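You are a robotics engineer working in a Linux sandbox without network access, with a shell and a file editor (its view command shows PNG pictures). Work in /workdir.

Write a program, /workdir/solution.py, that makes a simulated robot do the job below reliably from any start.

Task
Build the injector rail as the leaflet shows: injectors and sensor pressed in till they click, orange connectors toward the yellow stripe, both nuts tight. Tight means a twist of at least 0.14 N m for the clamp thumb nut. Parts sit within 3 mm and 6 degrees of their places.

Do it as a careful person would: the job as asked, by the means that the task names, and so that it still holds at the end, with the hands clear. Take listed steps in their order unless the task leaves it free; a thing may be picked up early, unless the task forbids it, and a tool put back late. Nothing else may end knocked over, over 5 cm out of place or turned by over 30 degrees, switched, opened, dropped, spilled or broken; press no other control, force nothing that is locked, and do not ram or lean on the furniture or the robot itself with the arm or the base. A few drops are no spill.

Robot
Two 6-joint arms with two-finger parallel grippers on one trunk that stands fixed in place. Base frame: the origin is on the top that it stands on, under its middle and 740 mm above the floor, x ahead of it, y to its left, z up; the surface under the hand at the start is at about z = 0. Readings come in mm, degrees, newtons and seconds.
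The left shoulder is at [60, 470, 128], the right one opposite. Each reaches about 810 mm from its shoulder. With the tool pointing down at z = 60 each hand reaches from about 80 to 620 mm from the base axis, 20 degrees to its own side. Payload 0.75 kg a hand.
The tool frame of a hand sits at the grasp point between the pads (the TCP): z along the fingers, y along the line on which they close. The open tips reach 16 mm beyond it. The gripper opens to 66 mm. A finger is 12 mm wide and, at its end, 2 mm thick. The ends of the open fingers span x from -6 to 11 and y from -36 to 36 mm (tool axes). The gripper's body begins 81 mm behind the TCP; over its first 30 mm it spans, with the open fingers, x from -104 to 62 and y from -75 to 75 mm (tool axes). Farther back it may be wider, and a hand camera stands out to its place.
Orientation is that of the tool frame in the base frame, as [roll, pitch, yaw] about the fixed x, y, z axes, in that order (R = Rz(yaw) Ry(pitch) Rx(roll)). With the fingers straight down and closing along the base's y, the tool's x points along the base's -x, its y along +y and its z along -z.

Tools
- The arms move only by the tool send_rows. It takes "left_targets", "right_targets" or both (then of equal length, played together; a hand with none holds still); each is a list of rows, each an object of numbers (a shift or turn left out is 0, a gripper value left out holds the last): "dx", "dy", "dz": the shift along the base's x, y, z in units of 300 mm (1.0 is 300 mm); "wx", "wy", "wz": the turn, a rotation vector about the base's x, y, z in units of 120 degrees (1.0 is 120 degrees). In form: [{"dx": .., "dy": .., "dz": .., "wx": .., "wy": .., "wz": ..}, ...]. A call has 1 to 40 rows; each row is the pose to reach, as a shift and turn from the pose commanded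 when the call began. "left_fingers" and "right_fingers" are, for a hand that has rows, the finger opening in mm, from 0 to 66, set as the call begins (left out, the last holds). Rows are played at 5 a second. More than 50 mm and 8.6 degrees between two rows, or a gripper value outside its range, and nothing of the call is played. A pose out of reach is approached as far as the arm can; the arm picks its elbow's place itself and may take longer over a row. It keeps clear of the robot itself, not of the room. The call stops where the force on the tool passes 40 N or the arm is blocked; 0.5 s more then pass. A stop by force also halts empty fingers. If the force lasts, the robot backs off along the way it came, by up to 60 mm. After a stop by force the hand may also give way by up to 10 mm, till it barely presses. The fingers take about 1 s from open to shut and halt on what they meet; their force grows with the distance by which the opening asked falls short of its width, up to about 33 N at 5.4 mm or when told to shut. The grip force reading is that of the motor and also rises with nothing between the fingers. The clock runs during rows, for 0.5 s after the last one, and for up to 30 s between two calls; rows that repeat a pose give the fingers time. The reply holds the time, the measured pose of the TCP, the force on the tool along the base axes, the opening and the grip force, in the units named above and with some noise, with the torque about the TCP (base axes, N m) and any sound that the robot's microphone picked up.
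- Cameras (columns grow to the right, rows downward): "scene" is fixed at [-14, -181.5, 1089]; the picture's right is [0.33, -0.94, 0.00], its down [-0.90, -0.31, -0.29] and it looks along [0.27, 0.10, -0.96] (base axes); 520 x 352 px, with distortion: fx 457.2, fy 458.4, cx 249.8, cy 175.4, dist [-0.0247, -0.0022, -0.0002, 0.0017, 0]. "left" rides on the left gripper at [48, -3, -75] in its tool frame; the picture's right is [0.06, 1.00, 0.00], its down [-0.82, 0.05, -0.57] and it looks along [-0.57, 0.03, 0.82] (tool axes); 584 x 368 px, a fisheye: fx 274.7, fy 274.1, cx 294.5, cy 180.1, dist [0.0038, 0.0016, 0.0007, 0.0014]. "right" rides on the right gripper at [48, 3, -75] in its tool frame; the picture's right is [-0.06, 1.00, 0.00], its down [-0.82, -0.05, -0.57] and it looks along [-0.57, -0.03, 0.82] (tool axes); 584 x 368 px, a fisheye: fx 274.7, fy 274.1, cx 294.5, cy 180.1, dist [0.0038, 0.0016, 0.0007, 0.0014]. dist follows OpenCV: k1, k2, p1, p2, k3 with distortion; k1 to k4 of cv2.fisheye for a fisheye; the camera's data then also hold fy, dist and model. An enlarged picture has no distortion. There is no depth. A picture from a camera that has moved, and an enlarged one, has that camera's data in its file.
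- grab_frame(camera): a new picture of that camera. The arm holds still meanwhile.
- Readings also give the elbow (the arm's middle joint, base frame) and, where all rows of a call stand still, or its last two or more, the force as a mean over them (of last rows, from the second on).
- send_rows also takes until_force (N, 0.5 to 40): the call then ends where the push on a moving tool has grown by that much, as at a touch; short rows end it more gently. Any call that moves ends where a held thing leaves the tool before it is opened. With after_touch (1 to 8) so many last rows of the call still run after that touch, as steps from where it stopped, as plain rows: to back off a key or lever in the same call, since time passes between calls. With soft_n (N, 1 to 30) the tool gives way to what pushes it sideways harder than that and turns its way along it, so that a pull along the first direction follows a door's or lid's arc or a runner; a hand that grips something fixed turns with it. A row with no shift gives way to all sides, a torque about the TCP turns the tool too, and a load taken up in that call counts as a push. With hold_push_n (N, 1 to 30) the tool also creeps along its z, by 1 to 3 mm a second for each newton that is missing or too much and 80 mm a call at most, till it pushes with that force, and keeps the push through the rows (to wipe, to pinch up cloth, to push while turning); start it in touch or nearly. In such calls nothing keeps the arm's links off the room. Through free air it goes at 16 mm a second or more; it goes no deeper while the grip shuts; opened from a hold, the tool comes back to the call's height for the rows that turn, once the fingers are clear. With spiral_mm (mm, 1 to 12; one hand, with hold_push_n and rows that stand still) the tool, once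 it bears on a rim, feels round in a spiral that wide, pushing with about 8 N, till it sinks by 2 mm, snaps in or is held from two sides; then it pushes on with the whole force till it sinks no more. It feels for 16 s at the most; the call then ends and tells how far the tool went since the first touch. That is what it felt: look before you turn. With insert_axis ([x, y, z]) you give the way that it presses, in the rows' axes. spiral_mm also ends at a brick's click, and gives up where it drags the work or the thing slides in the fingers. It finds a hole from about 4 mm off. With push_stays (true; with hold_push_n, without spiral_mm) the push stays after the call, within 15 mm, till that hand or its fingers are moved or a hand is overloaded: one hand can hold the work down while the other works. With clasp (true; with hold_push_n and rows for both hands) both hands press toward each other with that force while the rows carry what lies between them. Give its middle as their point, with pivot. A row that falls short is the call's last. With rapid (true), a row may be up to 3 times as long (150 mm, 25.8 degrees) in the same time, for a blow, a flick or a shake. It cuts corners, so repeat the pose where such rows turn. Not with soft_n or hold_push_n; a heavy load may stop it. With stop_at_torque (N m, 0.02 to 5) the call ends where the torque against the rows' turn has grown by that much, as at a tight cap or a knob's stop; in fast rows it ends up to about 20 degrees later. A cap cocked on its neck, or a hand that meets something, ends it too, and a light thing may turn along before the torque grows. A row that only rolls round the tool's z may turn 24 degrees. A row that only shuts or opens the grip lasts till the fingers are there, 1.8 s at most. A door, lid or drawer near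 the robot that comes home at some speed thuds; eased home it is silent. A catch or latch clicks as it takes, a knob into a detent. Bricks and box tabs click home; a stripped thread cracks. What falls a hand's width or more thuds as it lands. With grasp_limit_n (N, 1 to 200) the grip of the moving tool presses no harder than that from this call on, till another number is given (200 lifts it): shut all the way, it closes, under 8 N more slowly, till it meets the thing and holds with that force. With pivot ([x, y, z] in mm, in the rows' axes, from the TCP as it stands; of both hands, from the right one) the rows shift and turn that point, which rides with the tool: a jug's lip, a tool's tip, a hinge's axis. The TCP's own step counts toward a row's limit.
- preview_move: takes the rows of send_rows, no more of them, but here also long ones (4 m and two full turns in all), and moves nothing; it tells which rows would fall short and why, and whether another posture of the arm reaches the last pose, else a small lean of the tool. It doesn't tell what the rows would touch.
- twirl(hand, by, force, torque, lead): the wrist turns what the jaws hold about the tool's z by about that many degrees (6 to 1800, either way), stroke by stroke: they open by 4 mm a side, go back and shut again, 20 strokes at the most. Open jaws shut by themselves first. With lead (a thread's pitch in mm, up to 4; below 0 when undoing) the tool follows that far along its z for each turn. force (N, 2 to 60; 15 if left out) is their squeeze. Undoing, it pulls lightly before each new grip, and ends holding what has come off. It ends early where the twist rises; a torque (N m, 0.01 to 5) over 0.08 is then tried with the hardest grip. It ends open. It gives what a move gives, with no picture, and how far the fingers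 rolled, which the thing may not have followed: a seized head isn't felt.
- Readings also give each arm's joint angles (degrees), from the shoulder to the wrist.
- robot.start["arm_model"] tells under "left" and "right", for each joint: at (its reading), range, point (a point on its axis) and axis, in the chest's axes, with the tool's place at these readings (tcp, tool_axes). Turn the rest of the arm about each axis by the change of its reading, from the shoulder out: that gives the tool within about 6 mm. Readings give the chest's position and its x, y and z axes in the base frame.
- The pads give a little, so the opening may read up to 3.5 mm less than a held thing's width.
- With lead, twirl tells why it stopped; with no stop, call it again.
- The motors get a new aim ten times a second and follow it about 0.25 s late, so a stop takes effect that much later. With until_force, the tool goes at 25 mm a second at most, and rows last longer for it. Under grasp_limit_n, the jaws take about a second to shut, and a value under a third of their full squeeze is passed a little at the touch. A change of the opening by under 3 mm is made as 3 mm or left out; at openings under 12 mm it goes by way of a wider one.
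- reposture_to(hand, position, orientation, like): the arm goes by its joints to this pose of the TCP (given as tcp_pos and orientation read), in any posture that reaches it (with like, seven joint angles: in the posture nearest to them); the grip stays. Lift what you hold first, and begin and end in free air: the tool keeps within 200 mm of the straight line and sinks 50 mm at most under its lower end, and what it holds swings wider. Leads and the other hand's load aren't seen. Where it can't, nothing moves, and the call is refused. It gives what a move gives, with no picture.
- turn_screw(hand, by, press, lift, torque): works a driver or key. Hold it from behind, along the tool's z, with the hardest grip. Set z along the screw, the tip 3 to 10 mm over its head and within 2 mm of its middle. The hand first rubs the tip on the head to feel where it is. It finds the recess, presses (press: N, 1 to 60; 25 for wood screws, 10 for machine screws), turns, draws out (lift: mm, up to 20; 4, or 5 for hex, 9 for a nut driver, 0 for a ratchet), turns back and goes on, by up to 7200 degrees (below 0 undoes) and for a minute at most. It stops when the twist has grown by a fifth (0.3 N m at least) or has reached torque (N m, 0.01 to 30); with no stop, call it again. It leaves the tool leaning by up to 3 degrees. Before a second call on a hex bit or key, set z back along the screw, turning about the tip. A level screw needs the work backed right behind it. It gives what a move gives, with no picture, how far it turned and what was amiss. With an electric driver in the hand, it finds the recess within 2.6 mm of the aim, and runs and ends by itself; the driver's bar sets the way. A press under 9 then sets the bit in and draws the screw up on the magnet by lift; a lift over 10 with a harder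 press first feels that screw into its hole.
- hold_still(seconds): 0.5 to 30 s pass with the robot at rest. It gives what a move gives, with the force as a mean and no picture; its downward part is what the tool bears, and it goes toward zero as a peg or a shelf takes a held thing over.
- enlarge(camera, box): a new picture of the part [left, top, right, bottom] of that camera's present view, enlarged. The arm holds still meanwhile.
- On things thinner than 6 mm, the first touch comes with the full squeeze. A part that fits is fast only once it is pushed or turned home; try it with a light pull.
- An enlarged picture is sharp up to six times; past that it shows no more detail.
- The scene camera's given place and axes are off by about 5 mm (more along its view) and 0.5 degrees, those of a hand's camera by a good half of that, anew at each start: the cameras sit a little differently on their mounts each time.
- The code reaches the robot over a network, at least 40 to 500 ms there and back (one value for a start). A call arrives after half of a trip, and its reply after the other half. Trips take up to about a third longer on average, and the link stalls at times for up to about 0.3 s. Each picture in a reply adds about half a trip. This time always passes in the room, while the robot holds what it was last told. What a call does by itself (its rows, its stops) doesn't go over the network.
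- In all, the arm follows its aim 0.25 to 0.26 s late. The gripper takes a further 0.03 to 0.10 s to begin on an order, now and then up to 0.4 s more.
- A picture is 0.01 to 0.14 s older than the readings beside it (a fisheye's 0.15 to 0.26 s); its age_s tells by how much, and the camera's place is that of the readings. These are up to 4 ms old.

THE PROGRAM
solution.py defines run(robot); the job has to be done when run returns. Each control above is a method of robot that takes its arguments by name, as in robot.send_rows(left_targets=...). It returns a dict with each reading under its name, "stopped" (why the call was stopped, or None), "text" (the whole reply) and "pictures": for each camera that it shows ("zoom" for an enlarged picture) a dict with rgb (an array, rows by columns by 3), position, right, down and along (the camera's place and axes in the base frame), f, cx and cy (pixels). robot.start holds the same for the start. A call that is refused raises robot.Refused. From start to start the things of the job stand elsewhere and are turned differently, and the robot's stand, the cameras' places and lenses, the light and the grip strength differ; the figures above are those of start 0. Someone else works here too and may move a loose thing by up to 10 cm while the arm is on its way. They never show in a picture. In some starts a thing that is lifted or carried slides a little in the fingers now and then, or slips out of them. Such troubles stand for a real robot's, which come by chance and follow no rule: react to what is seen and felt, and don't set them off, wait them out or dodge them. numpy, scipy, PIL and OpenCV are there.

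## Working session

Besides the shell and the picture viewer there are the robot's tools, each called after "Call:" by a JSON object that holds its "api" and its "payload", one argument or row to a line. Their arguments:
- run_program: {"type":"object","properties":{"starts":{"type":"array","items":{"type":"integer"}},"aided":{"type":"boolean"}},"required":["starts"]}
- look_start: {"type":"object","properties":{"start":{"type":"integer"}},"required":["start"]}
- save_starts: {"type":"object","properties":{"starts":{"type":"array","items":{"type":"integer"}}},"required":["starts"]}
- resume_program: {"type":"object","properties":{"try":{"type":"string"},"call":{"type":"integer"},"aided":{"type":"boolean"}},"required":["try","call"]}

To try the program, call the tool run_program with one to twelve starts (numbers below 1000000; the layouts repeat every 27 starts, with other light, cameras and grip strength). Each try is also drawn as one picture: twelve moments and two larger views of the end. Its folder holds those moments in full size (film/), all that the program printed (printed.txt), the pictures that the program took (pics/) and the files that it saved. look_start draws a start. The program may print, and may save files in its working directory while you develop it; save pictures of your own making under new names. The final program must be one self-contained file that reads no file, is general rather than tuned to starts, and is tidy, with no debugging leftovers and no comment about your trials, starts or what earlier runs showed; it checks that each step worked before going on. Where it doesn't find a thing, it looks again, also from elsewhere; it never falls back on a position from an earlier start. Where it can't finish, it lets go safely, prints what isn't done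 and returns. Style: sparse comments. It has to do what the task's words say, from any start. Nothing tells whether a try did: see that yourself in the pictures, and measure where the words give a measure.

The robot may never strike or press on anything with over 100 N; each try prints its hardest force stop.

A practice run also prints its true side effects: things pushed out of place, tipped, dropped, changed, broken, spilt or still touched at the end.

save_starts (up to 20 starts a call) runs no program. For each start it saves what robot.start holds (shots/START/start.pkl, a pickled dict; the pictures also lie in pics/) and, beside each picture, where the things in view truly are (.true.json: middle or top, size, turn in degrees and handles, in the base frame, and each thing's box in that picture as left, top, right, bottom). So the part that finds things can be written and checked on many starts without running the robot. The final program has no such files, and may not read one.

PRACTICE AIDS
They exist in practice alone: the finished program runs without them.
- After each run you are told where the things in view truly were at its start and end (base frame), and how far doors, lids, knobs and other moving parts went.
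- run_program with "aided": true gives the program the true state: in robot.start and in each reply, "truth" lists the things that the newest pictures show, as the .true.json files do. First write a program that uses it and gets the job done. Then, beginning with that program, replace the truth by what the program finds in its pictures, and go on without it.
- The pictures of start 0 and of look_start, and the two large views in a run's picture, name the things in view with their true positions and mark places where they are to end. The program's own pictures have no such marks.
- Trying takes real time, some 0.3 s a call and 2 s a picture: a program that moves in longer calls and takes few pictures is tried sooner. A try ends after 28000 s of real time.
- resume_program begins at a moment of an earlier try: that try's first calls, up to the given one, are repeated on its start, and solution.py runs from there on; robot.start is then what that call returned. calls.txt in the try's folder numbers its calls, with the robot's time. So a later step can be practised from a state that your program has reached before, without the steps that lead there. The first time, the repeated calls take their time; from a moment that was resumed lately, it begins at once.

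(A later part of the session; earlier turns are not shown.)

```bash
cd /workdir; wc -l src/*; cat src/a_geom.py src/b_vision.py
```

```text
  142 src/a_geom.py
  139 src/b_vision.py
  229 src/c_arm.py
   71 src/d_room.py
  139 src/e_detect.py
   54 src/e_zcalib.py
   88 src/f_move.py
  136 src/g_plan.py
  283 src/h_find.py
  533 src/i_job.py
 1814 total
"""Builds the injector rail: seals, injectors, sensor, clamp bar and thumb nuts."""
import itertools
from contextlib import suppress
from functools import partial

import cv2
import numpy as np
from numpy.linalg import inv, norm
from scipy.spatial import ConvexHull

# ---------------------------------------------------------------- geometry (mm, degrees)

X, Y, Z = np.eye(3)


def turn(vector):
    return cv2.Rodrigues(np.radians(np.asarray(vector, float)))[0]


def angles(R):
    return np.degrees(cv2.Rodrigues(np.ascontiguousarray(R[:3, :3]))[0].ravel())


def pose(R=None, p=None):
    T = np.eye(4)
    if R is not None:
        T[:3, :3] = R
    if p is not None:
        T[:3, 3] = p
    return T


def shift(x, y, z):
    return pose(None, (x, y, z))


def spin(vector):
    return pose(turn(vector))


def apply(T, points):
    return np.asarray(points) @ T[:3, :3].T + T[:3, 3]


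def unit(v):
    return v / (norm(v) + 1e-12)


def wrap(a):
    return (a + 180) % 360 - 180


def heading(v):
    return np.degrees(np.arctan2(v[1], v[0]))


def between(a, b):
    return np.degrees(np.arccos(np.clip(unit(a) @ unit(b), -1, 1)))


def swing(a, b):
    """The least turn that takes direction a to direction b."""
    return turn(unit(np.cross(a, b)) * between(a, b))


def nudge(T, x, centre=(0, 0, 0)):
    """T shifted by x[:3] and turned by x[3:] about its own point centre."""
    R, c = turn(x[3:]), apply(T, centre)
    return pose(R, c - R @ c + x[:3]) @ T


def difference(A, B, centre=(0, 0, 0)):
    return np.r_[apply(A, centre) - apply(B, centre), angles(A[:3, :3] @ B[:3, :3].T)]


def spread_along(R, sigmas):
    """The covariance of a pose whose shifts and turns along the axes R have these spreads."""
    A = np.kron(np.eye(2), R[:3, :3]) * sigmas
    return A @ A.T


def downward(yaw=0, pitch=0, roll=0):
    return turn(Z * yaw) @ np.diag([-1., 1, -1]) @ turn(Y * pitch) @ turn(X * roll)


def ring(r, z, x=0, y=0, n=40):
    a = np.arange(n) * 2 * np.pi / n
    return np.c_[x + r * np.cos(a), y + r * np.sin(a), np.full(n, z)]


class Solid:
    """A convex piece, or the rim of a hole; with a colour, its outline is looked for in pictures."""

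    def __init__(self, points, colour=None):
        self.points, self.colour = np.array(points, float), colour
        self.planes = None if colour in ('lit', 'lit green') else np.unique(ConvexHull(self.points).equations.round(5), axis=0)


def hole(r, z, colour, x=0):
    return Solid(ring(r, z, x), colour)


def lathe(profile, colour=None, x=0):
    return Solid(np.vstack([ring(r, z, x) for r, z in profile]), colour)


def rod(r, z0, z1, colour=None, x=0):
    return lathe([(r, z0), (r, z1)], colour, x)


def box(xs, ys, zs, colour=None):
    return Solid(list(itertools.product(xs, ys, zs)), colour)


# ---------------------------------------------------------------- the parts, each in its own frame

PORTS, STUDS, SENSOR_PORT = (-60, -20, 20, 60), (-94, 94), 128
RAIL_TOP, SHOULDER, STUD_TOP = 34, 75, 90
PLACES = {'seal': PORTS, 'injector': PORTS, 'sensor': [SENSOR_PORT], 'bar': [0], 'nut': STUDS}  # in the leaflet's order
SHAPES = {
    'rail': [box((-108, 146), (-16.85, 16.85), (4, RAIL_TOP), 'red'), box((-80, 80), (-36, -24), (3.9, 4.1), 'yellow'),
             box((-125, 163), (-40, 40), (0, 3.8)), box((-138, -108), (-9, 9), (10, 28)), hole(5, RAIL_TOP, 'lit', SENSOR_PORT)]
            + [hole(9.2, RAIL_TOP, 'lit', x) for x in PORTS]
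            + [rod(r, z0, z1, None, x) for x in STUDS for r, z0, z1 in ((6.3, RAIL_TOP, SHOULDER), (3, SHOULDER, STUD_TOP))],
    'seal': [lathe([(8.2, 0), (9, .8), (9, 10.2), (8.2, 11)], 'green'), hole(5.35, 10.1, 'lit green')],
    'injector': [rod(5, 0, 26), lathe([(9.5, 25.8), (11.05, 27.4), (11.05, 30)], 'black'), rod(11, 30, 36.8),
                 lathe([(11.05, 36.8), (11.05, 58.9), (9.5, 60.5)], 'black'), lathe([(4.5, 60.5), (4.5, 77.3), (3.8, 78)], 'brass'),
                 box((-6.5, 6.5), (10, 25.1), (41.3, 54.2), 'orange')],
    'sensor': [lathe([(3.9, 0), (4.9, 1), (4.9, 14.2)], 'brass'), lathe([(9.8, 14.2), (10.35, 14.8), (10.35, 18.4), (9.8, 19)], 'brass'),
               lathe([(8.4, 19), (10.35, 21), (10.35, 35.9), (8.1, 38.2)], 'blue'), lathe([(5.9, 38.2), (5.9, 45.5), (5.4, 46)], 'black')],
    'bar': [box((-106, 106), (-11, 11), (0, 8), 'steel')] + [hole(5.4, 8, 'lit', x) for x in PORTS] + [hole(3.5, 8, 'lit', x) for x in STUDS],
    'nut': [lathe([(10.5, 4.7), (11, 5.2), (11, 15.5), (10.5, 16)], 'brass'), rod(8, 0, 4.7, 'brass'), hole(3.3, 16, 'lit'), hole(3.3, 0, 'lit')],
}


def fingers(opening, tips_only=False):
    blade = [(16, (-1.65, 8.3), (0, 1.85)), (-20, (-16.4, 16.9), (4.6, 13.8))] + [(-48, (-28, 27), (6, 29))] * (not tips_only)
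    slide = [(-52, (-28, 10), (8, 70)), (-80, (-28, 27), (8, 70))]
    return [Solid([(x, s * (opening / 2 + y), z) for z, xs, ys in levels for x in xs for y in ys], 'black')
            for levels in [blade] + [slide] * (not tips_only) for s in (-1, 1)]


# ---------------------------------------------------------------- pictures


class Picture:
    def __init__(self, data):
        self.data, self.rgb, self.f = data, data['rgb'], data['f']
        self.given = pose(np.array([data['right'], data['down'], data['along']]).T, data['position'])
        self.pose = self.given
        self.maps = {}

    def project(self, points):
        """Pixels of points in the camera's frame."""
        c, d = np.atleast_2d(points), self.data
        r = np.hypot(c[:, 0], c[:, 1]) + 1e-9
        if d.get('model') == 'fisheye':
            t = np.arctan2(r, c[:, 2])
            gain = t * np.polyval(np.r_[d['dist'][::-1], 1], t * t) / r
        else:
            gain = 1 / np.maximum(c[:, 2], 1e-3)
            if 'dist' in d:
                gain = gain * np.polyval([d['dist'][1], d['dist'][0], 1], np.minimum(r * gain, 1) ** 2)
        return c[:, :2] * gain[:, None] * [self.f, d.get('fy', self.f)] + [d['cx'], d['cy']]

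    def feature(self, colour):
        """A map that is higher on that colour than on what surrounds it."""
        if colour not in self.maps:
            image = cv2.GaussianBlur(self.rgb.astype('f4'), (0, 0), .8) + 12
            R, G, B = (image / 100).transpose(2, 0, 1)
            r, g, b = np.log(image).transpose(2, 0, 1)
            self.maps[colour] = {'red': R - G, 'lit': r, 'lit green': g, 'green': 1.5 * (g - r).clip(-.05), 'orange': 1.5 * (R - G), 'blue': b - r,
                                 'brass': 2 * (G - B), 'yellow': G - B, 'black': -(r + g + b) / 3, 'steel': 3 * (b - r),
                                 'wood': 3 * (r - b)}[colour]
        return self.maps[colour]

    def edges(self, pixels, normals, colours, blur):
        """How sharply each colour falls off outward at pixels (points x trials x 2), from -1 to 1."""
        out = np.zeros(pixels.shape[:2], 'f4')
        for colour in set(colours):
            key, rows = (colour, round(blur, 1)), colours == colour
            if key not in self.maps:
                soft = cv2.GaussianBlur(self.feature(colour), (0, 0), blur)
                self.maps[key] = np.dstack([cv2.Sobel(soft, -1, 1, 0), cv2.Sobel(soft, -1, 0, 1)]) * np.float32(-.31 * np.hypot(blur, 1.2))
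            slope = cv2.remap(self.maps[key], pixels[rows].astype('f4'), None, cv2.INTER_LINEAR)
            out[rows] = (slope * normals[rows, None]).sum(2)
        return out / (np.abs(out) + .15)


def hidden(points, eye, solids, margin):
    out = np.zeros(len(points), bool)
    for s in solids:
        if s.planes is not None:
            a = points @ s.planes[:, :3].T + s.planes[:, 3] - margin
            b = (eye - points) @ s.planes[:, :3].T
            t = -a / np.where(np.abs(b) < 1e-9, 1e-9, b)
            out |= np.where(b < 0, t, 0).max(1).clip(0) < np.where(b >= 0, t, 1).min(1)
    return out


def outline(shape, T, picture, screens=()):
    """The visible outline of a shape at T in the camera's frame: points, pixels, outward normals, colours."""
    P, D, C = [np.zeros((0, 3))], [np.zeros((0, 3))], []
    for s in shape:
        c = apply(T, s.points)
        if s.colour is None or c[:, 2].max() < 20:
            continue
        hull = cv2.convexHull((1000 * c[:, :2] / c[:, 2:].clip(5)).astype('f4'), returnPoints=False)[:, 0]
        a, b = s.points[hull], s.points[np.roll(hull, -1)]
        length = norm(b - a, axis=1)
        end = np.cumsum(length)
        n = int(np.clip(end[-1] * picture.f / norm(c, axis=1).min() / 6, 16, 300))
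        at = (np.arange(n) + .5) * end[-1] / n
        k = np.searchsorted(end, at)
        along = (b - a)[k] / length[k, None]
        P.append(b[k] - along * (end[k] - at)[:, None])
        D.append(-along if s.planes is None else along)
        C += [s.colour] * n
    P, D, C = np.vstack(P), np.vstack(D), np.array(C, str)
    c = apply(T, P)
    u = picture.project(c)
    t = picture.project(apply(T, P + .05 * D)) - u
    N = np.c_[t[:, 1], -t[:, 0]] / (norm(t, axis=1)[:, None] + 1e-12)
    keep = (c[:, 2] > 10) & (u > 4).all(1) & (u < np.array(picture.rgb.shape[1::-1]) - 5).all(1)
    eye, rim = inv(T)[:3, 3], np.char.startswith(C, 'lit') * np.sign(P[:, 2] - 1)
    keep[keep] = ~hidden((P + Z * rim[:, None])[keep], eye, shape, -.15)
    brass = keep & (C == 'brass')
    keep[brass] = ~hidden(P[brass], 2 * P[brass] - eye, [s for s in shape if s.colour == 'brass'], -.15)
    for solids, S in screens:
        keep[keep] = ~hidden(apply(inv(S), c[keep]), inv(S)[:3, 3], solids, .4)
    return P[keep], u[keep], N[keep], C[keep]


class Fit:
    """Fits a shape's outline to a picture, from a guess with the given spread (mm, degrees; base axes).

    T is the pose in the base frame, count the outline's points in view, score the share of them found within slack,
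    info how well the picture fixes the pose, and spread the doubt that is left.
    """

    def __init__(self, shape, guess, picture, screens=(), reach=6., spread=(5, 5, 5, 3, 3, 3), centre=None, slack=.25):
        self.T, self.score, self.count, self.centre = guess, 0., 0, np.zeros(3)
        eye = inv(picture.pose)
        screens = [(solids, eye @ S) for solids, S in screens]
        P, u, N, C = outline(shape, eye @ guess, picture, screens)
        if len(P) < 12:
            return
        self.centre = centre = P.mean(0) if centre is None else np.asarray(centre, float)
        scale = picture.f / norm(apply(eye @ guess, centre))
        prior = np.diag(1 / np.array(spread, float) ** 2) if np.ndim(spread) == 1 else inv(spread)
        T = guess
        if reach * scale > 5:
            step = max(1.2, reach * scale / 25)
            g = np.arange(-reach * scale, reach * scale + .1, step)
            grid = np.stack(np.meshgrid(g, g), -1).reshape(-1, 2)
            score = picture.edges(u[:, None] + grid, N, C, max(step, .5 * scale)).clip(0).mean(0)
            best = grid[(score * (1 - .15 * (grid ** 2).sum(1) / (reach * scale) ** 2)).argmax()]
            c = apply(guess, centre)
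            J = (picture.project(apply(eye, c + np.eye(3))) - picture.project(apply(eye, c))).T
            T = shift(*np.linalg.solve(100 * J.T @ J + prior[:3, :3], 100 * J.T @ best)) @ guess
        for span in np.maximum(np.array([2.5, 2, 1.3, .8, .5, .4]).clip(0, reach) * scale, [4, 4, 3, 3, 2.5, 2]):
            P, u, N, C = outline(shape, eye @ T, picture, screens)
            if len(P) < 12:
                return
            t = np.linspace(-span, span, 41)
            S = picture.edges(u[:, None] + t[:, None] * N[:, None], N, C, max(.7, span / 8))
            S[:, 1:-1] *= (S[:, 1:-1] >= S[:, :-2]) & (S[:, 1:-1] > S[:, 2:])
            S = S[:, 1:-1] * (1 - .4 * (t[1:-1] / span) ** 2)
            d, sure = t[1:-1][S.argmax(1)], (2 * S.max(1) - .3).clip(0, 1)
            J = np.stack([((picture.project(apply(eye @ nudge(T, .01 * e, centre), P)) - u) * N).sum(1) * 100 for e in np.eye(6)], 1)
            pull, x = prior @ difference(T, guess, centre), np.zeros(6)
            for tolerance in span / np.array([1, 2, 3, 4]):
                H = J.T * sure / (1 + ((d - J @ x) / tolerance) ** 2) ** 2 / max(2, span / 2) ** 2
                x = np.linalg.solve(H @ J + prior, H @ d - pull)
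            T = nudge(T, x, centre)
        found = (sure > .2) & (np.abs(d - J @ x) < max(1.2, slack * scale, picture.f / 650))
        self.shares = {colour: found[C == colour].mean() for colour in set(C)}
        self.score = np.average(list(self.shares.values()), weights=[(C == colour).sum() ** .5 for colour in self.shares])
        self.T, self.count, self.info, self.spread = T, len(P), H @ J, inv(H @ J + prior)
```

```bash
cd /workdir; cat src/c_arm.py src/d_room.py
```

```text
# ---------------------------------------------------------------- the arms

UPPER_ARM, FOREARM, HAND, CRANK = 305.94, 300., 199.8, 11.31
LOWEST, HIGHEST = np.array([-165, -95, 30, -165, 12, -170]), np.array([165, 66, 172, 165, 123, 170])
# A soft joint's command less its angle, as it turns down and up: by friction alone, and per 100 mm of lever under gravity.
LAG = np.array([[-.16, -.35, -.63, -.14, -.24, -.18], [.14, .38, .05, .14, .16, .1]])
SAG = np.array([[0, -.52, 0, -.46, -.18, 0], [0, -.15, 0, -.46, -.26, 0]])
STIFFNESS = np.array([2.9, 4.2, 7.2, 1.5, 4.5, .7])  # N m per degree
SHOULDER_JOINT, ROLL_JOINT = np.eye(6)[[1, 5]]


class Trouble(Exception):
    """A step did not work out."""


class Stopped(Trouble):
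    """The robot broke a move off."""


class Missing(Trouble):
    """A thing is not to be seen where it was."""


def skeleton(q):
    """Elbow, wrist and tool pose, from the shoulder."""
    R = turn(Z * q[0])
    elbow = (R @ turn(Y * (q[1] + CRANK)))[:, 2] * UPPER_ARM
    R = R @ turn(Y * (q[1] + q[2]))
    wrist = elbow + R[:, 2] * FOREARM
    R = R @ turn(Z * q[3]) @ turn(Y * q[4]) @ turn(Z * q[5])
    return elbow, wrist, pose(R, wrist + R[:, 2] * HAND)


def joints(T):
    """The joint angles for one tool pose, or for a stack of them."""
    x, y, z = np.moveaxis(T[..., :3, 3] - T[..., :3, 2] * HAND, -1, 0)
    waist = np.arctan2(y, x)
    bend = np.arccos(np.clip((x * x + y * y + z * z - UPPER_ARM ** 2 - FOREARM ** 2) / (2 * UPPER_ARM * FOREARM), -1, 1))
    lean = np.arctan2(np.hypot(x, y), z) - np.arctan2(FOREARM * np.sin(bend), UPPER_ARM + FOREARM * np.cos(bend))
    a, b, c = np.moveaxis(T[..., :3, :3], (-2, -1), (0, 1))
    a, b = np.cos(waist) * a + np.sin(waist) * b, np.cos(waist) * b - np.sin(waist) * a
    a, c = np.cos(lean + bend) * a - np.sin(lean + bend) * c, np.sin(lean + bend) * a + np.cos(lean + bend) * c
    q = np.stack([waist, lean, bend, np.arctan2(b[2], a[2]), np.arccos(np.clip(c[2], -1, 1)), np.arctan2(c[1], -c[0])], -1)
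    return np.degrees(q) + (0, -CRANK, CRANK, 0, 0, 0)


def levers(q):
    elbow, wrist, T = skeleton(q)
    forearm, side = unit(wrist - elbow), turn(Z * q[0])[:, 1]
    hand = np.cross(Z, T[:3, 2])
    return np.array([0, np.cross(Z, .2 * elbow + .8 * wrist + 50 * T[:3, 2]) @ side / 100, 0, hand @ forearm, hand @ unit(np.cross(forearm, T[:3, 2])), 0])


class Arm:
    """Poses are true ones: the readings, put right by error (joint offsets, base shift, camera mount)."""

    def __init__(self, robot, side):
        self.robot, self.side, self.sign = robot, side, 1 if side == 'left' else -1
        self.base = shift(60, 470 * self.sign, 128)
        self.error = np.zeros(15)
        self.lens = Picture(robot.start['pictures'][side])
        self.note(robot.start)
        self.bracket = inv(self.tool) @ self.lens.given
        self.lag, self.heard = LAG.copy(), ''
        self.held, self.hold, self.taken_at, self.parked = None, None, None, False
        self.recall()

    def note(self, reply):
        r, p, y = reply[self.side + '_orientation']
        self.q = joints(inv(self.base) @ pose(turn(Z * y) @ turn(Y * p) @ turn(X * r), reply[self.side + '_tcp_pos']))
        self.carrier = None
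        self.opening, self.squeeze, self.force, self.torque = (
            np.array(reply[self.side + key]) for key in ('_opening', '_finger_force', '_force', '_ft_torque'))
        self.reply = reply #dev

    def recall(self):
        """Works out the commanded posture from the motors' effort, after the robot has changed it."""
        self.aim, self.doubt = self.pushing(self.q, -self.force, -self.torque), 1.

    def tool_at(self, q, error=None):
        e = self.error if error is None else error
        return shift(*e[6:9]) @ self.base @ skeleton(q + e[:6])[2]

    def mount(self, error=None):
        e = self.error if error is None else error
        return self.bracket @ pose(turn(e[12:]), e[9:12])

    @property
    def tool(self):
        return self.tool_at(self.q)

    def solve(self, T):
        return wrap(joints(shift(*-self.error[6:9] - self.base[:3, 3]) @ T) - self.error[:6])

    def reaches(self, T, spare=0):
        q = self.solve(T)
        return bool((q > LOWEST + spare).all() and (q < HIGHEST - spare).all())

    def play(self, path, opening=None, **options):
        """Commands joint postures as rows; false if they ended at the torque asked for."""
        for first in range(0, len(path), 40):
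            start, rows = skeleton(self.aim)[2], []
            for q in path[first:first + 40]:
                d = difference(skeleton(q)[2], start) / np.repeat((300, 120), 3)
                rows.append(dict(zip(('dx', 'dy', 'dz', 'wx', 'wy', 'wz'), d.tolist())))
            if opening is not None:
                options[self.side + '_fingers'] = float(opening)
            reply = self.robot.send_rows(**{self.side + '_targets': rows}, **options)
            self.note(reply)
            self.aim, why = q, reply['stopped']
            self.heard += reply['text'].partition('heard:')[2].partition('\n')[0]
            if why:
                log('  STOP', why, self.force, self.reply[self.side + '_ft_torque']) #dev
                self.note(self.robot.send_rows(**{self.side + '_targets': [{}] * 2}))
                self.recall()
                if 'stop_at_torque' not in options:
                    raise Stopped('the %s arm was stopped: %s' % (self.side, why))
                return False
        return True

    def steps(self, a, b, pace=40.):
        """Postures from a to b, evenly by the joints, none more than pace mm from the last."""
        n = 1
        while True:
            path = [a + (b - a) * k / n for k in range(n + 1)]
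            poses = [skeleton(q)[2] for q in path]
            moves = np.array([difference(B, A) for A, B in zip(poses, poses[1:])])
            over = max(norm(moves[:, :3], axis=1).max() / pace, norm(moves[:, 3:], axis=1).max() / 7.5)
            if over <= 1:
                return path[1:]
            n = int(n * over) + 1

    def lead(self, q, way):
        """The command that brings the joints to q, each turning its way (-1, 1) or resting within its friction (0)."""
        low, high = self.lag + SAG * levers(q)
        return q + (low + high) / 2 + way * (high - low) / 2

    def jacobian(self, q, point=(0, 0, 0)):
        return np.array([difference(self.tool_at(q + .01 * e), self.tool_at(q), point) * 100 for e in np.eye(6)]).T

    def pushing(self, q, force, torque=(0, 0, 0), point=(0, 0, 0)):
        """The command with which the tool's point, blocked at q, presses with this force."""
        return self.lead(q, 0) + np.r_[np.degrees(force) / 1000, torque] @ self.jacobian(q, point) / STIFFNESS

    def drive(self, goals, pace=40., learn=.12, relax=True):
        """Goes through these postures and comes to rest in the last; from its miss it learns the joints' lag."""
        path, last, aim, way = [], self.q, self.aim, np.zeros(6)
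        for q in goals:
            if q is not last:
                way = np.sign(q - last) * (np.abs(q - last) > .02)
            ahead = self.lead(q, way)
            path += self.steps(aim, ahead, pace)
            last, aim = q, ahead
        self.play(path + [aim, aim] + [self.lead(last, 0)] * relax)
        miss = (last - self.q).clip(-.7, .7) * np.abs(way)
        self.lag = (self.lag + learn * miss * np.array([way < 0, way > 0])).clip(LAG - .9, LAG + .9)
        if learn:
            self.aim, self.doubt = self.aim - .5 * self.doubt * miss, .6 * self.doubt

    def line(self, T, pace=12., **options):
        start = self.tool
        d = difference(T, start)
        n = int(max(norm(d[:3]) / pace, norm(d[3:]) / 6)) + 1
        self.drive([self.solve(nudge(start, d * k / n)) for k in range(1, n + 1)], **options)

    def settle(self, T, point=(0, 0, 0), across=.6, along=1.2, tilt=1., tries=12):
        """Brings the tool's point to its place in T, with as few joints as will do; along is the slack on the shoulder's arc."""
        if tries and norm(difference(T, self.tool, point)[:3]) > 4:
            self.line(T, 6)
        arc = self.jacobian(self.q, point)[:, 1]
        weight = (np.eye(6) - np.outer(arc / arc[2] * (1, 1, 0, 1, 1, 1), np.eye(6)[2])) / np.c_[[across, across, along, tilt, tilt, tilt]]
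        for left in range(tries, -1, -1):
            d = weight @ difference(T, self.tool, point)
            good = max(norm(d[:2]), abs(d[2]), norm(d[3:])) < 1
            if good or not left:
                return good
            J = weight @ self.jacobian(self.q, point)
            choices = []
            for moving in itertools.product((0, 1), repeat=6):
                change = np.linalg.lstsq(J * moving, d, rcond=None)[0] * moving
                choices.append((norm(d - J @ change) ** 2 + .006 * ((J * moving) ** 2).sum(), change))
            change = min(choices[1:], key=lambda c: c[0])[1]
            self.drive([self.q + change], learn=.4)

    def dipped(self, q, depth, point=(0, 0, 0)):
        """The posture that is lower by the shoulder alone: the other joints stay stuck, so the tool keeps its line."""
        return q - SHOULDER_JOINT * depth / self.jacobian(q, point)[2, 1]

    def dip(self, depth, point=(0, 0, 0), **options):
        self.drive([self.dipped(self.q, depth, point)], pace=2.5, learn=0, **options)

    def push(self, force, point=(0, 0, 0)):
        aim = self.pushing(self.q, -Z * force, point=point)
        self.play(self.steps(self.aim, aim, 4) + [aim] * 2)

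    def roll(self, angle, pace=22., **options):
        """Turns the last joint alone, to that angle."""
        aim = self.aim + ROLL_JOINT * (angle - self.q[5])
        return self.play(list(np.linspace(self.aim, aim, int(abs(angle - self.q[5]) / pace) + 2)[1:]) + [aim] * 2, **options)

    def grip(self, opening, force=200, rows=2):
        self.play([self.aim] * rows, opening, grasp_limit_n=force)

    @property
    def gripping(self):
        return self.opening > 4 and self.squeeze > 1

    def look(self, point=None, size=150):
        """A picture from the hand: the whole view, or size mm round a point."""
        if point is None:
            picture = Picture(self.robot.grab_frame(camera=self.side)['pictures'][self.side])
        else:
            c = apply(inv(self.tool @ self.mount()), point)
            height, width = self.lens.rgb.shape[:2]
            half = np.clip(self.lens.f * np.arctan2(size / 2, norm(c)), 45, height / 2 - 1)
            u = self.lens.project(c)[0].clip(half, (width - half - 1, height - half - 1))
            picture = Picture(self.robot.enlarge(camera=self.side, box=np.r_[u - half, u + half].tolist())['pictures']['zoom'])
        if self.carrier is None:
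            self.carrier = inv(picture.given) @ self.base @ skeleton(self.q)[2]
        self.q = picture.q = joints(inv(self.base) @ picture.given @ self.carrier)
        picture.pose = self.tool @ self.mount()
        return picture

    def view(self, point, distance, R, above=0):
        """The tool pose with axes R whose camera sees a point from that far, so many degrees above the picture's middle."""
        camera = pose(R) @ self.mount() @ spin(X * above)
        return pose(R, point - camera[:3, 2] * distance - camera[:3, 3])


# ---------------------------------------------------------------- what stands in the way

SHAPES['long block'] = [box((-100, 100), (-35, 35), (0, 32), 'wood')]
SHAPES['square block'] = [box((-30, 30), (-30, 30), (0, 20), 'wood')]
SHAPES['leaflet'] = [Solid([(x, y, z) for x in (-215, 215) for y, z in ((-6, 0), (134, 275), (197, 0))])]
SHAPES['pole'] = [rod(48, 0, 50), Solid(np.vstack([ring(32, 40), ring(60, 700, -150)]))]
SHAPES['foot'] = [rod(108, 0, 22), rod(62, 0, 170)]


def lattice(xs, ys, zs, gap):
    axes = [np.linspace(a, b, int(abs(b - a) / gap) + 2) for a, b in (xs, ys, zs)]
    P = np.array(list(itertools.product(*axes)))
    return P[((P == P.min(0)) | (P == P.max(0))).any(1)]


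def cloud(shape, gap=5):
    """Points on the edges and faces of a shape."""
    out = []
    for s in shape:
        if s.planes is not None and len(s.points) == 8:
            out.append(lattice(*zip(s.points.min(0), s.points.max(0)), gap))
        elif s.planes is not None:
            low, high = s.points[:40:4], s.points[-40::4]
            out += [s.points[::4]] + [low + (high - low) * t for t in np.linspace(0, 1, int((high - low)[0, 2] / gap) + 2)]
    return np.vstack(out)


PALM = (-30, 30), (-76, 76), (-112, -74)
HAND_BODY = np.vstack([lattice(*PALM, 12), lattice((30, 63), (-10, 10), (-95, -66), 10),
                       lattice((-105, -40), (-23, 23), (-140, -80), 14), lattice((-35, 35), (-35, 35), (-230, -112), 20)])
FINGER = np.array([(np.interp(-z, (-16, 20, 48, 74), np.array((-1.7, -16.4, -28, -22)) * (1 - a) + np.array((8.3, 16.9, 27, 22)) * a),
                    np.interp(-z, (-16, 20, 48, 74), np.array((0, 4, 6, 6)) * (1 - b) + np.array((2, 14, 24, 25)) * b), z)
                   for z in np.arange(16, -75, -4.5) for a in np.linspace(0, 1, 3 if z > 0 else 7) for b in (0, 1)])


def hand_points(opening):
    one = FINGER + Y * opening / 2
    return np.vstack([one, one * (1, -1, 1), HAND_BODY])


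class Thing:
    def __init__(self, kind, T):
        self.kind, self.T, self.shape = kind, T, SHAPES[kind]
        self.seat = None  # its pose on the rail, once it has been stood there
        self.clicked = False
        corners = np.vstack([s.points for s in self.shape])
        self.centre = (corners.min(0) + corners.max(0)) / 2
        self.radius = norm(corners - self.centre, axis=1).max()
        self.cloud = cloud(self.shape)

    @property
    def middle(self):
        return apply(self.T, self.centre)

    def bottom(self, T):
        return apply(T, self.cloud)[:, 2].min()

    def distance(self, points, limit=30.):
        points = points[norm(points - self.middle, axis=1) < self.radius + limit]
        if len(points):
            points = apply(inv(self.T), points)
            for s in self.shape:
                if s.planes is not None:
                    limit = min(limit, (points @ s.planes[:, :3].T + s.planes[:, 3]).max(1).min())
        return limit


def clearance(points, things, limit=30.):
    return min([limit] + [t.distance(points, limit) for t in things])
```

```bash
cd /workdir; cat src/e_detect.py src/e_zcalib.py src/f_move.py
```

```text
# ---------------------------------------------------------------- spotting things by their colours

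# Redness and yellowness, against the table's, at a colour's paler and deeper end; tolerance; least brightness.
TINTS = {'red': ((.45, -.08), (1.2, -.1), .16, -1.5), 'orange': ((.33, .35), (.6, .85), .12, -1.2), 'yellow': ((.07, .55), (.1, 1.2), .12, -.8),
         'brass': ((.08, .29), (.2, .7), .07, -1), 'wood': ((.1, .14), (.13, .2), .05, -.7), 'green': ((-.28, .12), (-.9, .45), .15, -1.5),
         'blue': ((-.25, -.4), (-.55, -.9), .15, -1.2), 'steel': ((-.06, -.12), (-.1, -.24), .05, -.6), 'white': ((-.03, -.09), (-.06, -.14), .05, -.1)}


def patch(xs, ys, z):
    return np.array(list(itertools.product(xs, ys, [z])), float)


def border(x0, x1, y0, y1, z, out):
    """Points round a rectangle, that far outside it: as many at its ends as along its sides."""
    xs, ys = np.linspace(x0, x1, 7)[1:-1], np.linspace(y0, y1, 7)[1:-1]
    return np.vstack([patch(xs, (y0 - out, y1 + out), z), patch((x0 - out, x1 + out), ys, z)])


def lying(radius, roll=0):
    return shift(0, 0, radius) @ spin(Y * 90) @ spin(Z * roll)


FACE = spin(X * 63.2)
# For each kind: where it shows which colour, or does not; the first colour is the one to go by.
LOOKS = {
    'leaflet': [('white', apply(FACE, border(-210, 210, 0, 297, 0, -9))), ('not white', apply(FACE, border(-210, 210, 0, 297, 0, 14))),
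                ('not white', patch(range(-200, 201, 50), [-8], 0)), ('white', apply(FACE, patch(range(-200, 201, 50), [8], 0)))],
    'rail': [('red', border(-108, 146, -17, 17, 32, -4)), ('not red', border(-108, 146, -17, 17, 20, 12)), ('yellow', patch(range(-72, 73, 18), [-32], 4))],
    'long block': [('wood', border(-100, 100, -35, 35, 30, -4)), ('not wood', border(-100, 100, -35, 35, 24, 7))],
    'square block': [('wood', border(-30, 30, -30, 30, 18, -4)), ('not wood', border(-30, 30, -30, 30, 14, 7))],
    'bar': [('steel', border(-106, 106, -11, 11, 8, -3)), ('not steel', border(-106, 106, -11, 11, 6, 5)), ('not steel', patch(PORTS, [0], 8))],
    'injector': [('orange', patch((-3, 3), (16, 21), 48)), ('black', np.vstack([ring(8, z, n=6) for z in (44, 56)])),
                 ('brass', np.vstack([ring(1.5, z, n=2) for z in (67, 74)])), ('not black', ring(18, 50, n=6))],
    'sensor': [('blue', np.vstack([ring(5, z, n=4) for z in (25, 33)])), ('brass', np.vstack([ring(2, 5, n=3), ring(4, 14, n=3)])), ('black', ring(2, 43, n=3))],
    'nut': [('brass', ring(7.5, 13, n=8)), ('not brass', ring(17, 10, n=10)), ('not black', ring(17, 10, n=10))],
    'seal': [('green', ring(6.5, 7, n=8)), ('not green', ring(15, 5, n=8))],
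}
RESTS = {'injector': [lying(11, -10), lying(11, 190), shift(0, 0, 3)], 'sensor': [lying(10.4)], 'seal': [np.eye(4)], 'nut': [np.eye(4)]}
TUMBLED = {'seal': [lying(9)], 'nut': [lying(11), shift(0, 0, 16) @ spin(X * 180)]}
TABLE = np.stack(np.meshgrid(np.arange(-60., 720, 4), np.arange(-680., 681, 4), [0.], indexing='ij'), -1)[:, :, 0]


class View:
    """A wide picture as maps of colours; fingers, arms and the leaflet are left out."""

    def __init__(self, picture, leaflets=()):
        self.picture, self.eye = picture, inv(picture.pose)
        r, g, b = np.log(cv2.GaussianBlur(picture.rgb.astype('f4'), (0, 0), .6) + 8).transpose(2, 0, 1)
        tone = np.dstack([r - g, g - b, (r + g + b) / 3])
        self.clear = np.pad(np.ones(np.array(r.shape) - 2, 'f4'), 1)
        for leaflet in leaflets:
            corners = leaflet.shape[0].points
            edges = np.vstack([np.linspace(p, q, 9) for p, q in itertools.combinations(corners, 2)])
            c = apply(self.eye @ leaflet.T, edges)
            if (c[:, 2] > 0).any():
                outer = cv2.convexHull(picture.project(c[c[:, 2] > 0]).astype('i4'))
                cv2.fillConvexPoly(self.clear, outer, 0)
        at, weight = self.pixels(TABLE[25:120:2, 40:-40:2].reshape(-1, 3))
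        table = tone[at][weight > 0] if (weight > 0).sum() > 30 else tone.reshape(-1, 3)
        tone -= np.median(table[table[:, 2] > np.percentile(table[:, 2], 85) - .5], 0)
        self.maps = {'black': (-(tone[..., 2] + .5) / .3).clip(0, 1)}
        for colour, (pale, deep, tolerance, darkest) in TINTS.items():
            d, span = tone[..., :2] - pale, np.subtract(deep, pale)
            d -= (d @ span / (span @ span)).clip(0, 1)[..., None] * span
            self.maps[colour] = np.exp(-(d ** 2).sum(2) / tolerance ** 2) * ((tone[..., 2] - darkest) / .2).clip(0, 1)
        for colour in ('steel', 'white'):
            self.maps[colour][picture.rgb.min(2) > 238] = 1
        self.maps.update({'not ' + colour: 1 - m for colour, m in self.maps.items()})
        bulk = cv2.morphologyEx((self.maps['black'] > .3).astype('u1'), cv2.MORPH_OPEN, np.ones((25, 25)))
        for _ in range(12):
            bulk = cv2.dilate(bulk, np.ones((5, 5))) & (self.maps['black'] > .1)
        self.clear *= 1 - cv2.dilate(bulk, np.ones((3, 3)))

    def pixels(self, points):
        """Where points show, and how well: near and steep is best."""
        c = apply(self.eye, points)
        u = (self.picture.project(c) + .5).clip(0, np.array(self.clear.shape[::-1]) - 1).astype(int)
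        at = u[:, 1], u[:, 0]
        return at, self.clear[at] * (c[:, 2] > 10) * (400 * self.picture.pose[2, 3] / (c * c).sum(1)) ** 6


def shown(views, colour, points):
    """The share of those points (along the last axis but one) in sight that show a colour."""
    total, weight = 0, 1e-12
    for view in views:
        at, w = view.pixels(points.reshape(-1, 3))
        total, weight = total + w * view.maps[colour][at], weight + w
    share, seen = (total / weight).reshape(points.shape[:-1]), (weight > 1e-9).reshape(points.shape[:-1])
    return share.mean(-1) / (.8 * seen.mean(-1) + .2)


def ground(points, things):
    """The height of the flat tops under these points."""
    top = np.zeros(points.shape[:-1])
    for thing in things:
        p = apply(inv(thing.T), points)
        for s in thing.shape:
            low, high = s.points.min(0), s.points.max(0)
            if len(s.points) == 8 and high[0] - low[0] > 50:
                top = np.maximum(top, ((p > low) & (p < high))[..., :2].all(-1) * (high[2] + thing.T[2, 3]))
    return top


def spot(kind, views, supports=(), near=None):
    """Where the views show things of a kind, on the table or on the supports: (score, pose), best first."""
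    chance, found = np.random.default_rng(0), []
    level = ground(TABLE, supports)
    for rest in RESTS.get(kind, [np.eye(4)]):
        key = apply(rest, LOOKS[kind][0][1].mean(0))
        rest = shift(-key[0], -key[1], 0) @ rest
        probes = [(colour, apply(rest, points)) for colour, points in LOOKS[kind]]
        radius = max(norm(points[:, :2], axis=1).max() for _, points in probes)
        size = np.ptp(probes[0][1][:, :2], axis=0).prod() / 16
        mask = (shown(views, probes[0][0], (TABLE + Z * (level + key[2])[..., None])[:, :, None]) > .35).astype('u1')
        count, labels = cv2.connectedComponents(cv2.dilate(mask, np.ones((3, 3))))

        def judge(H):
            c, s = np.cos(H[:, 3:]), np.sin(H[:, 3:])
            shares = [shown(views, colour, H[:, None, :3] + np.dstack([c * p[:, 0] - s * p[:, 1], s * p[:, 0] + c * p[:, 1], 0 * c + p[:, 2]]))
                      for colour, p in probes]
            return np.sqrt(shares[0] * np.prod(np.array(shares[1:]) + .03, 0) ** (1 / (len(shares) - 1)))

        for label in range(1, count):
            if mask[labels == label].sum() < max(2, size / 5):
                continue
            cells = np.c_[TABLE[labels == label][:, :2], level[labels == label]]
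            n = int(radius * 30)
            H = np.c_[cells[chance.integers(len(cells), size=n)], chance.uniform(0, 2 * np.pi, n)]
            if near is not None:
                H = np.r_[apply(near, key * (1, 1, 0)), np.radians(heading(near[:3, 0]))] + chance.normal(0, (12, 12, 0, .03), (500, 4))
            for sigma in np.array([6, 4, 2.5, 1.5, 1]) * max(.5, radius / 70):
                H = np.repeat(H[np.argsort(-judge(H))[:12]], 20, 0)
                H[np.arange(240) % 20 > 0] += chance.normal(0, sigma * np.array([1, 1, 0, 1 / radius]), (228, 4))
            scores = judge(H)
            x, y, z, yaw = H[scores.argmax()]
            found.append((scores.max(), shift(x, y, z) @ spin(Z * np.degrees(yaw)) @ rest))
    return sorted(found, key=lambda f: -f[0])


# ---------------------------------------------------------------- calibration


class Calibration:
    """A Kalman filter over both arms' errors and the rail's place (x, y, z, turn)."""

    def __init__(self, arms, rail):
        self.arms, self.rail = arms, rail
        spread = [1.2, .6, .6, 3, 2.5, 3, 2, 2, 1.5, 2.5, 2.5, 3.5, .3, .3, .3]
        self.x, self.P = np.zeros(34), np.diag(np.r_[spread, spread, 1, 1, 1, 1]) ** 2
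        self.place_rail(rail.T)

    def place_rail(self, T, spread=(12, 12, .3, 2)):
        self.x[30:] = T[0, 3], T[1, 3], 0, heading(T[:3, 0])
        self.P[30:], self.P[:, 30:] = 0, 0
        self.P[30:, 30:] = np.diag(spread) ** 2
        self.publish()

    def publish(self):
        self.arms[0].error, self.arms[1].error = self.x[:15], self.x[15:30]
        self.rail.T = pose(turn(Z * self.x[33]), self.x[30:33])

    def linearised(self, arm, picture, T, centre, own_fingers=False):
        """How far T, as seen in the picture, is from what the state foretells, and how that changes with the state."""
        seen, first = inv(picture.pose) @ T, 15 * self.arms.index(arm)

        def miss(x):
            tool = arm.tool_at(picture.q, x[first:first + 15])
            foretold = tool if own_fingers else pose(turn(Z * x[33]), x[30:33])
            return difference(tool @ arm.mount(x[first:first + 15]) @ seen, foretold, centre)

        now = miss(self.x)
        return now, np.array([(miss(self.x + .01 * e) - now) * 100 for e in np.eye(34)]).T

    def update(self, arm, picture, fit, own_fingers=False):
        miss, J = self.linearised(arm, picture, fit.T, fit.centre, own_fingers)
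        noise = 4 * inv(fit.info + 1e-4 * np.eye(6)) + np.diag([.25, .25, .3, .12, .12, .12]) ** 2
        S = J @ self.P @ J.T + noise
        if miss @ inv(S) @ miss > 60:
            return False
        K = self.P @ J.T @ inv(S)
        self.x, self.P = self.x - K @ miss, self.P - K @ J @ self.P
        self.publish()
        return True

    def follow(self, arm, picture, fit, play=1.):
        """Learns from a sight of the rail, which may have slid a little, or else have been moved."""
        self.P[30:, 30:] += np.diag([.7, .7, 0, .3]) ** 2 * play
        if not self.update(arm, picture, fit):
            log('  RAIL MOVED') #dev
            self.place_rail(fit.T)
            self.update(arm, picture, fit)


# ---------------------------------------------------------------- moving about


class Mover:
    """Keeps the arms clear of the things."""

    def __init__(self, robot):
        self.robot = robot
        self.arms = [Arm(robot, 'left'), Arm(robot, 'right')]
        self.things = [Thing('pole', np.eye(4))] + [Thing('foot', shift(60, y, 0)) for y in (470, -470)]

    def of(self, *kinds):
        return [t for t in self.things if t.kind in kinds]

    def others(self, *but):
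        return [t for t in self.things if t not in but]

    def room(self, arm, q, floor=30., enough=25.):
        """The least gap between the arm, with what it holds, and the things or a floor."""
        elbow, wrist, _ = skeleton(q + arm.error[:6])
        tool = arm.tool_at(q)
        points = hand_points(arm.opening)
        if arm.held:
            points = np.vstack([points, apply(arm.hold, arm.held.cloud)])
        points = apply(tool, points)
        things = self.others(arm.held)
        gap = min(clearance(points, things, enough), points[:, 2].min() - floor + enough)
        forearm = apply(arm.base, np.linspace(elbow, wrist, 12))
        return min(gap, clearance(forearm, [t for t in things if t.kind != 'foot'], enough + 40) - 40)

    def raised(self, arm, q, height):
        """Postures that lift the tool to a height, drawing it in where the arm is too short."""
        out, T = [q], arm.tool_at(q)
        while T[2, 3] < height - 1:
            T = shift(0, 0, min(15, height - T[2, 3])) @ T
            for _ in range(12):
                if arm.reaches(T):
                    break
                inward = unit((arm.base[:3, 3] - T[:3, 3]) * (1, 1, 0))
                if arm.solve(T)[2] < LOWEST[2]:
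                    T = shift(*3 * inward) @ T
                else:
                    T = nudge(T, np.r_[0, 0, 0, np.cross(Z, inward) * (1.5 if arm.solve(T)[4] > HIGHEST[4] else -1.5)])
            if not arm.reaches(T) or np.abs(arm.solve(T) - out[-1]).max() > 25:
                break
            out.append(arm.solve(T))
        return out

    def free(self, arm, a, b, gap):
        return all(self.room(arm, q) >= gap for q in [a] + arm.steps(a, b, 20)[::-1])

    def route(self, arm, goal):
        """The legs of a way to a posture: up, across and down."""
        low = min(arm.tool[2, 3], arm.tool_at(goal)[2, 3])
        chance = np.random.default_rng(0)
        for gap, detours in ((24, 0), (14, 0), (14, 25), (5, 25)):
            for height in low + np.array([0, 25, 50, 85, 130, 190]):
                up, down = self.raised(arm, arm.q, height), self.raised(arm, goal, height)[::-1]
                if min(self.room(arm, up[-1]), self.room(arm, down[0])) < gap:
                    continue
                if min(self.room(arm, q, 0) - min(3, self.room(arm, ends, 0) - 1) for leg, ends in ((up, arm.q), (down, goal)) for q in leg) < 0:
                    continue
                if self.free(arm, up[-1], down[0], gap):
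                    return up[1:], down[:1], down[1:]
                for _ in range(detours):
                    via = ((up[-1] + down[0]) / 2 + chance.normal(0, (15, 25, 25, 15, 20, 50)) - (0, 20, 0, 0, 0, 0)).clip(LOWEST, HIGHEST)
                    if self.free(arm, via, up[-1], gap) and self.free(arm, via, down[0], gap):
                        return up[1:], [via, down[0]], down[1:]
        raise Trouble('no clear way for the %s arm' % arm.side)

    def go(self, arm, T):
        if not arm.reaches(T, -1):
            raise Trouble('out of reach')
        for other in self.arms:
            if other is not arm and not other.parked:
                self.park(other)
        self.follow(arm, arm.solve(T))
        arm.parked = False

    def park(self, arm):
        self.follow(arm, arm.solve(pose(downward(), (270, 470 * arm.sign, 260))))
        arm.parked = True

    def follow(self, arm, goal):
        goals = [q for leg in self.route(arm, goal) for q in leg + leg[-1:]]
        arm.drive(goals)
```

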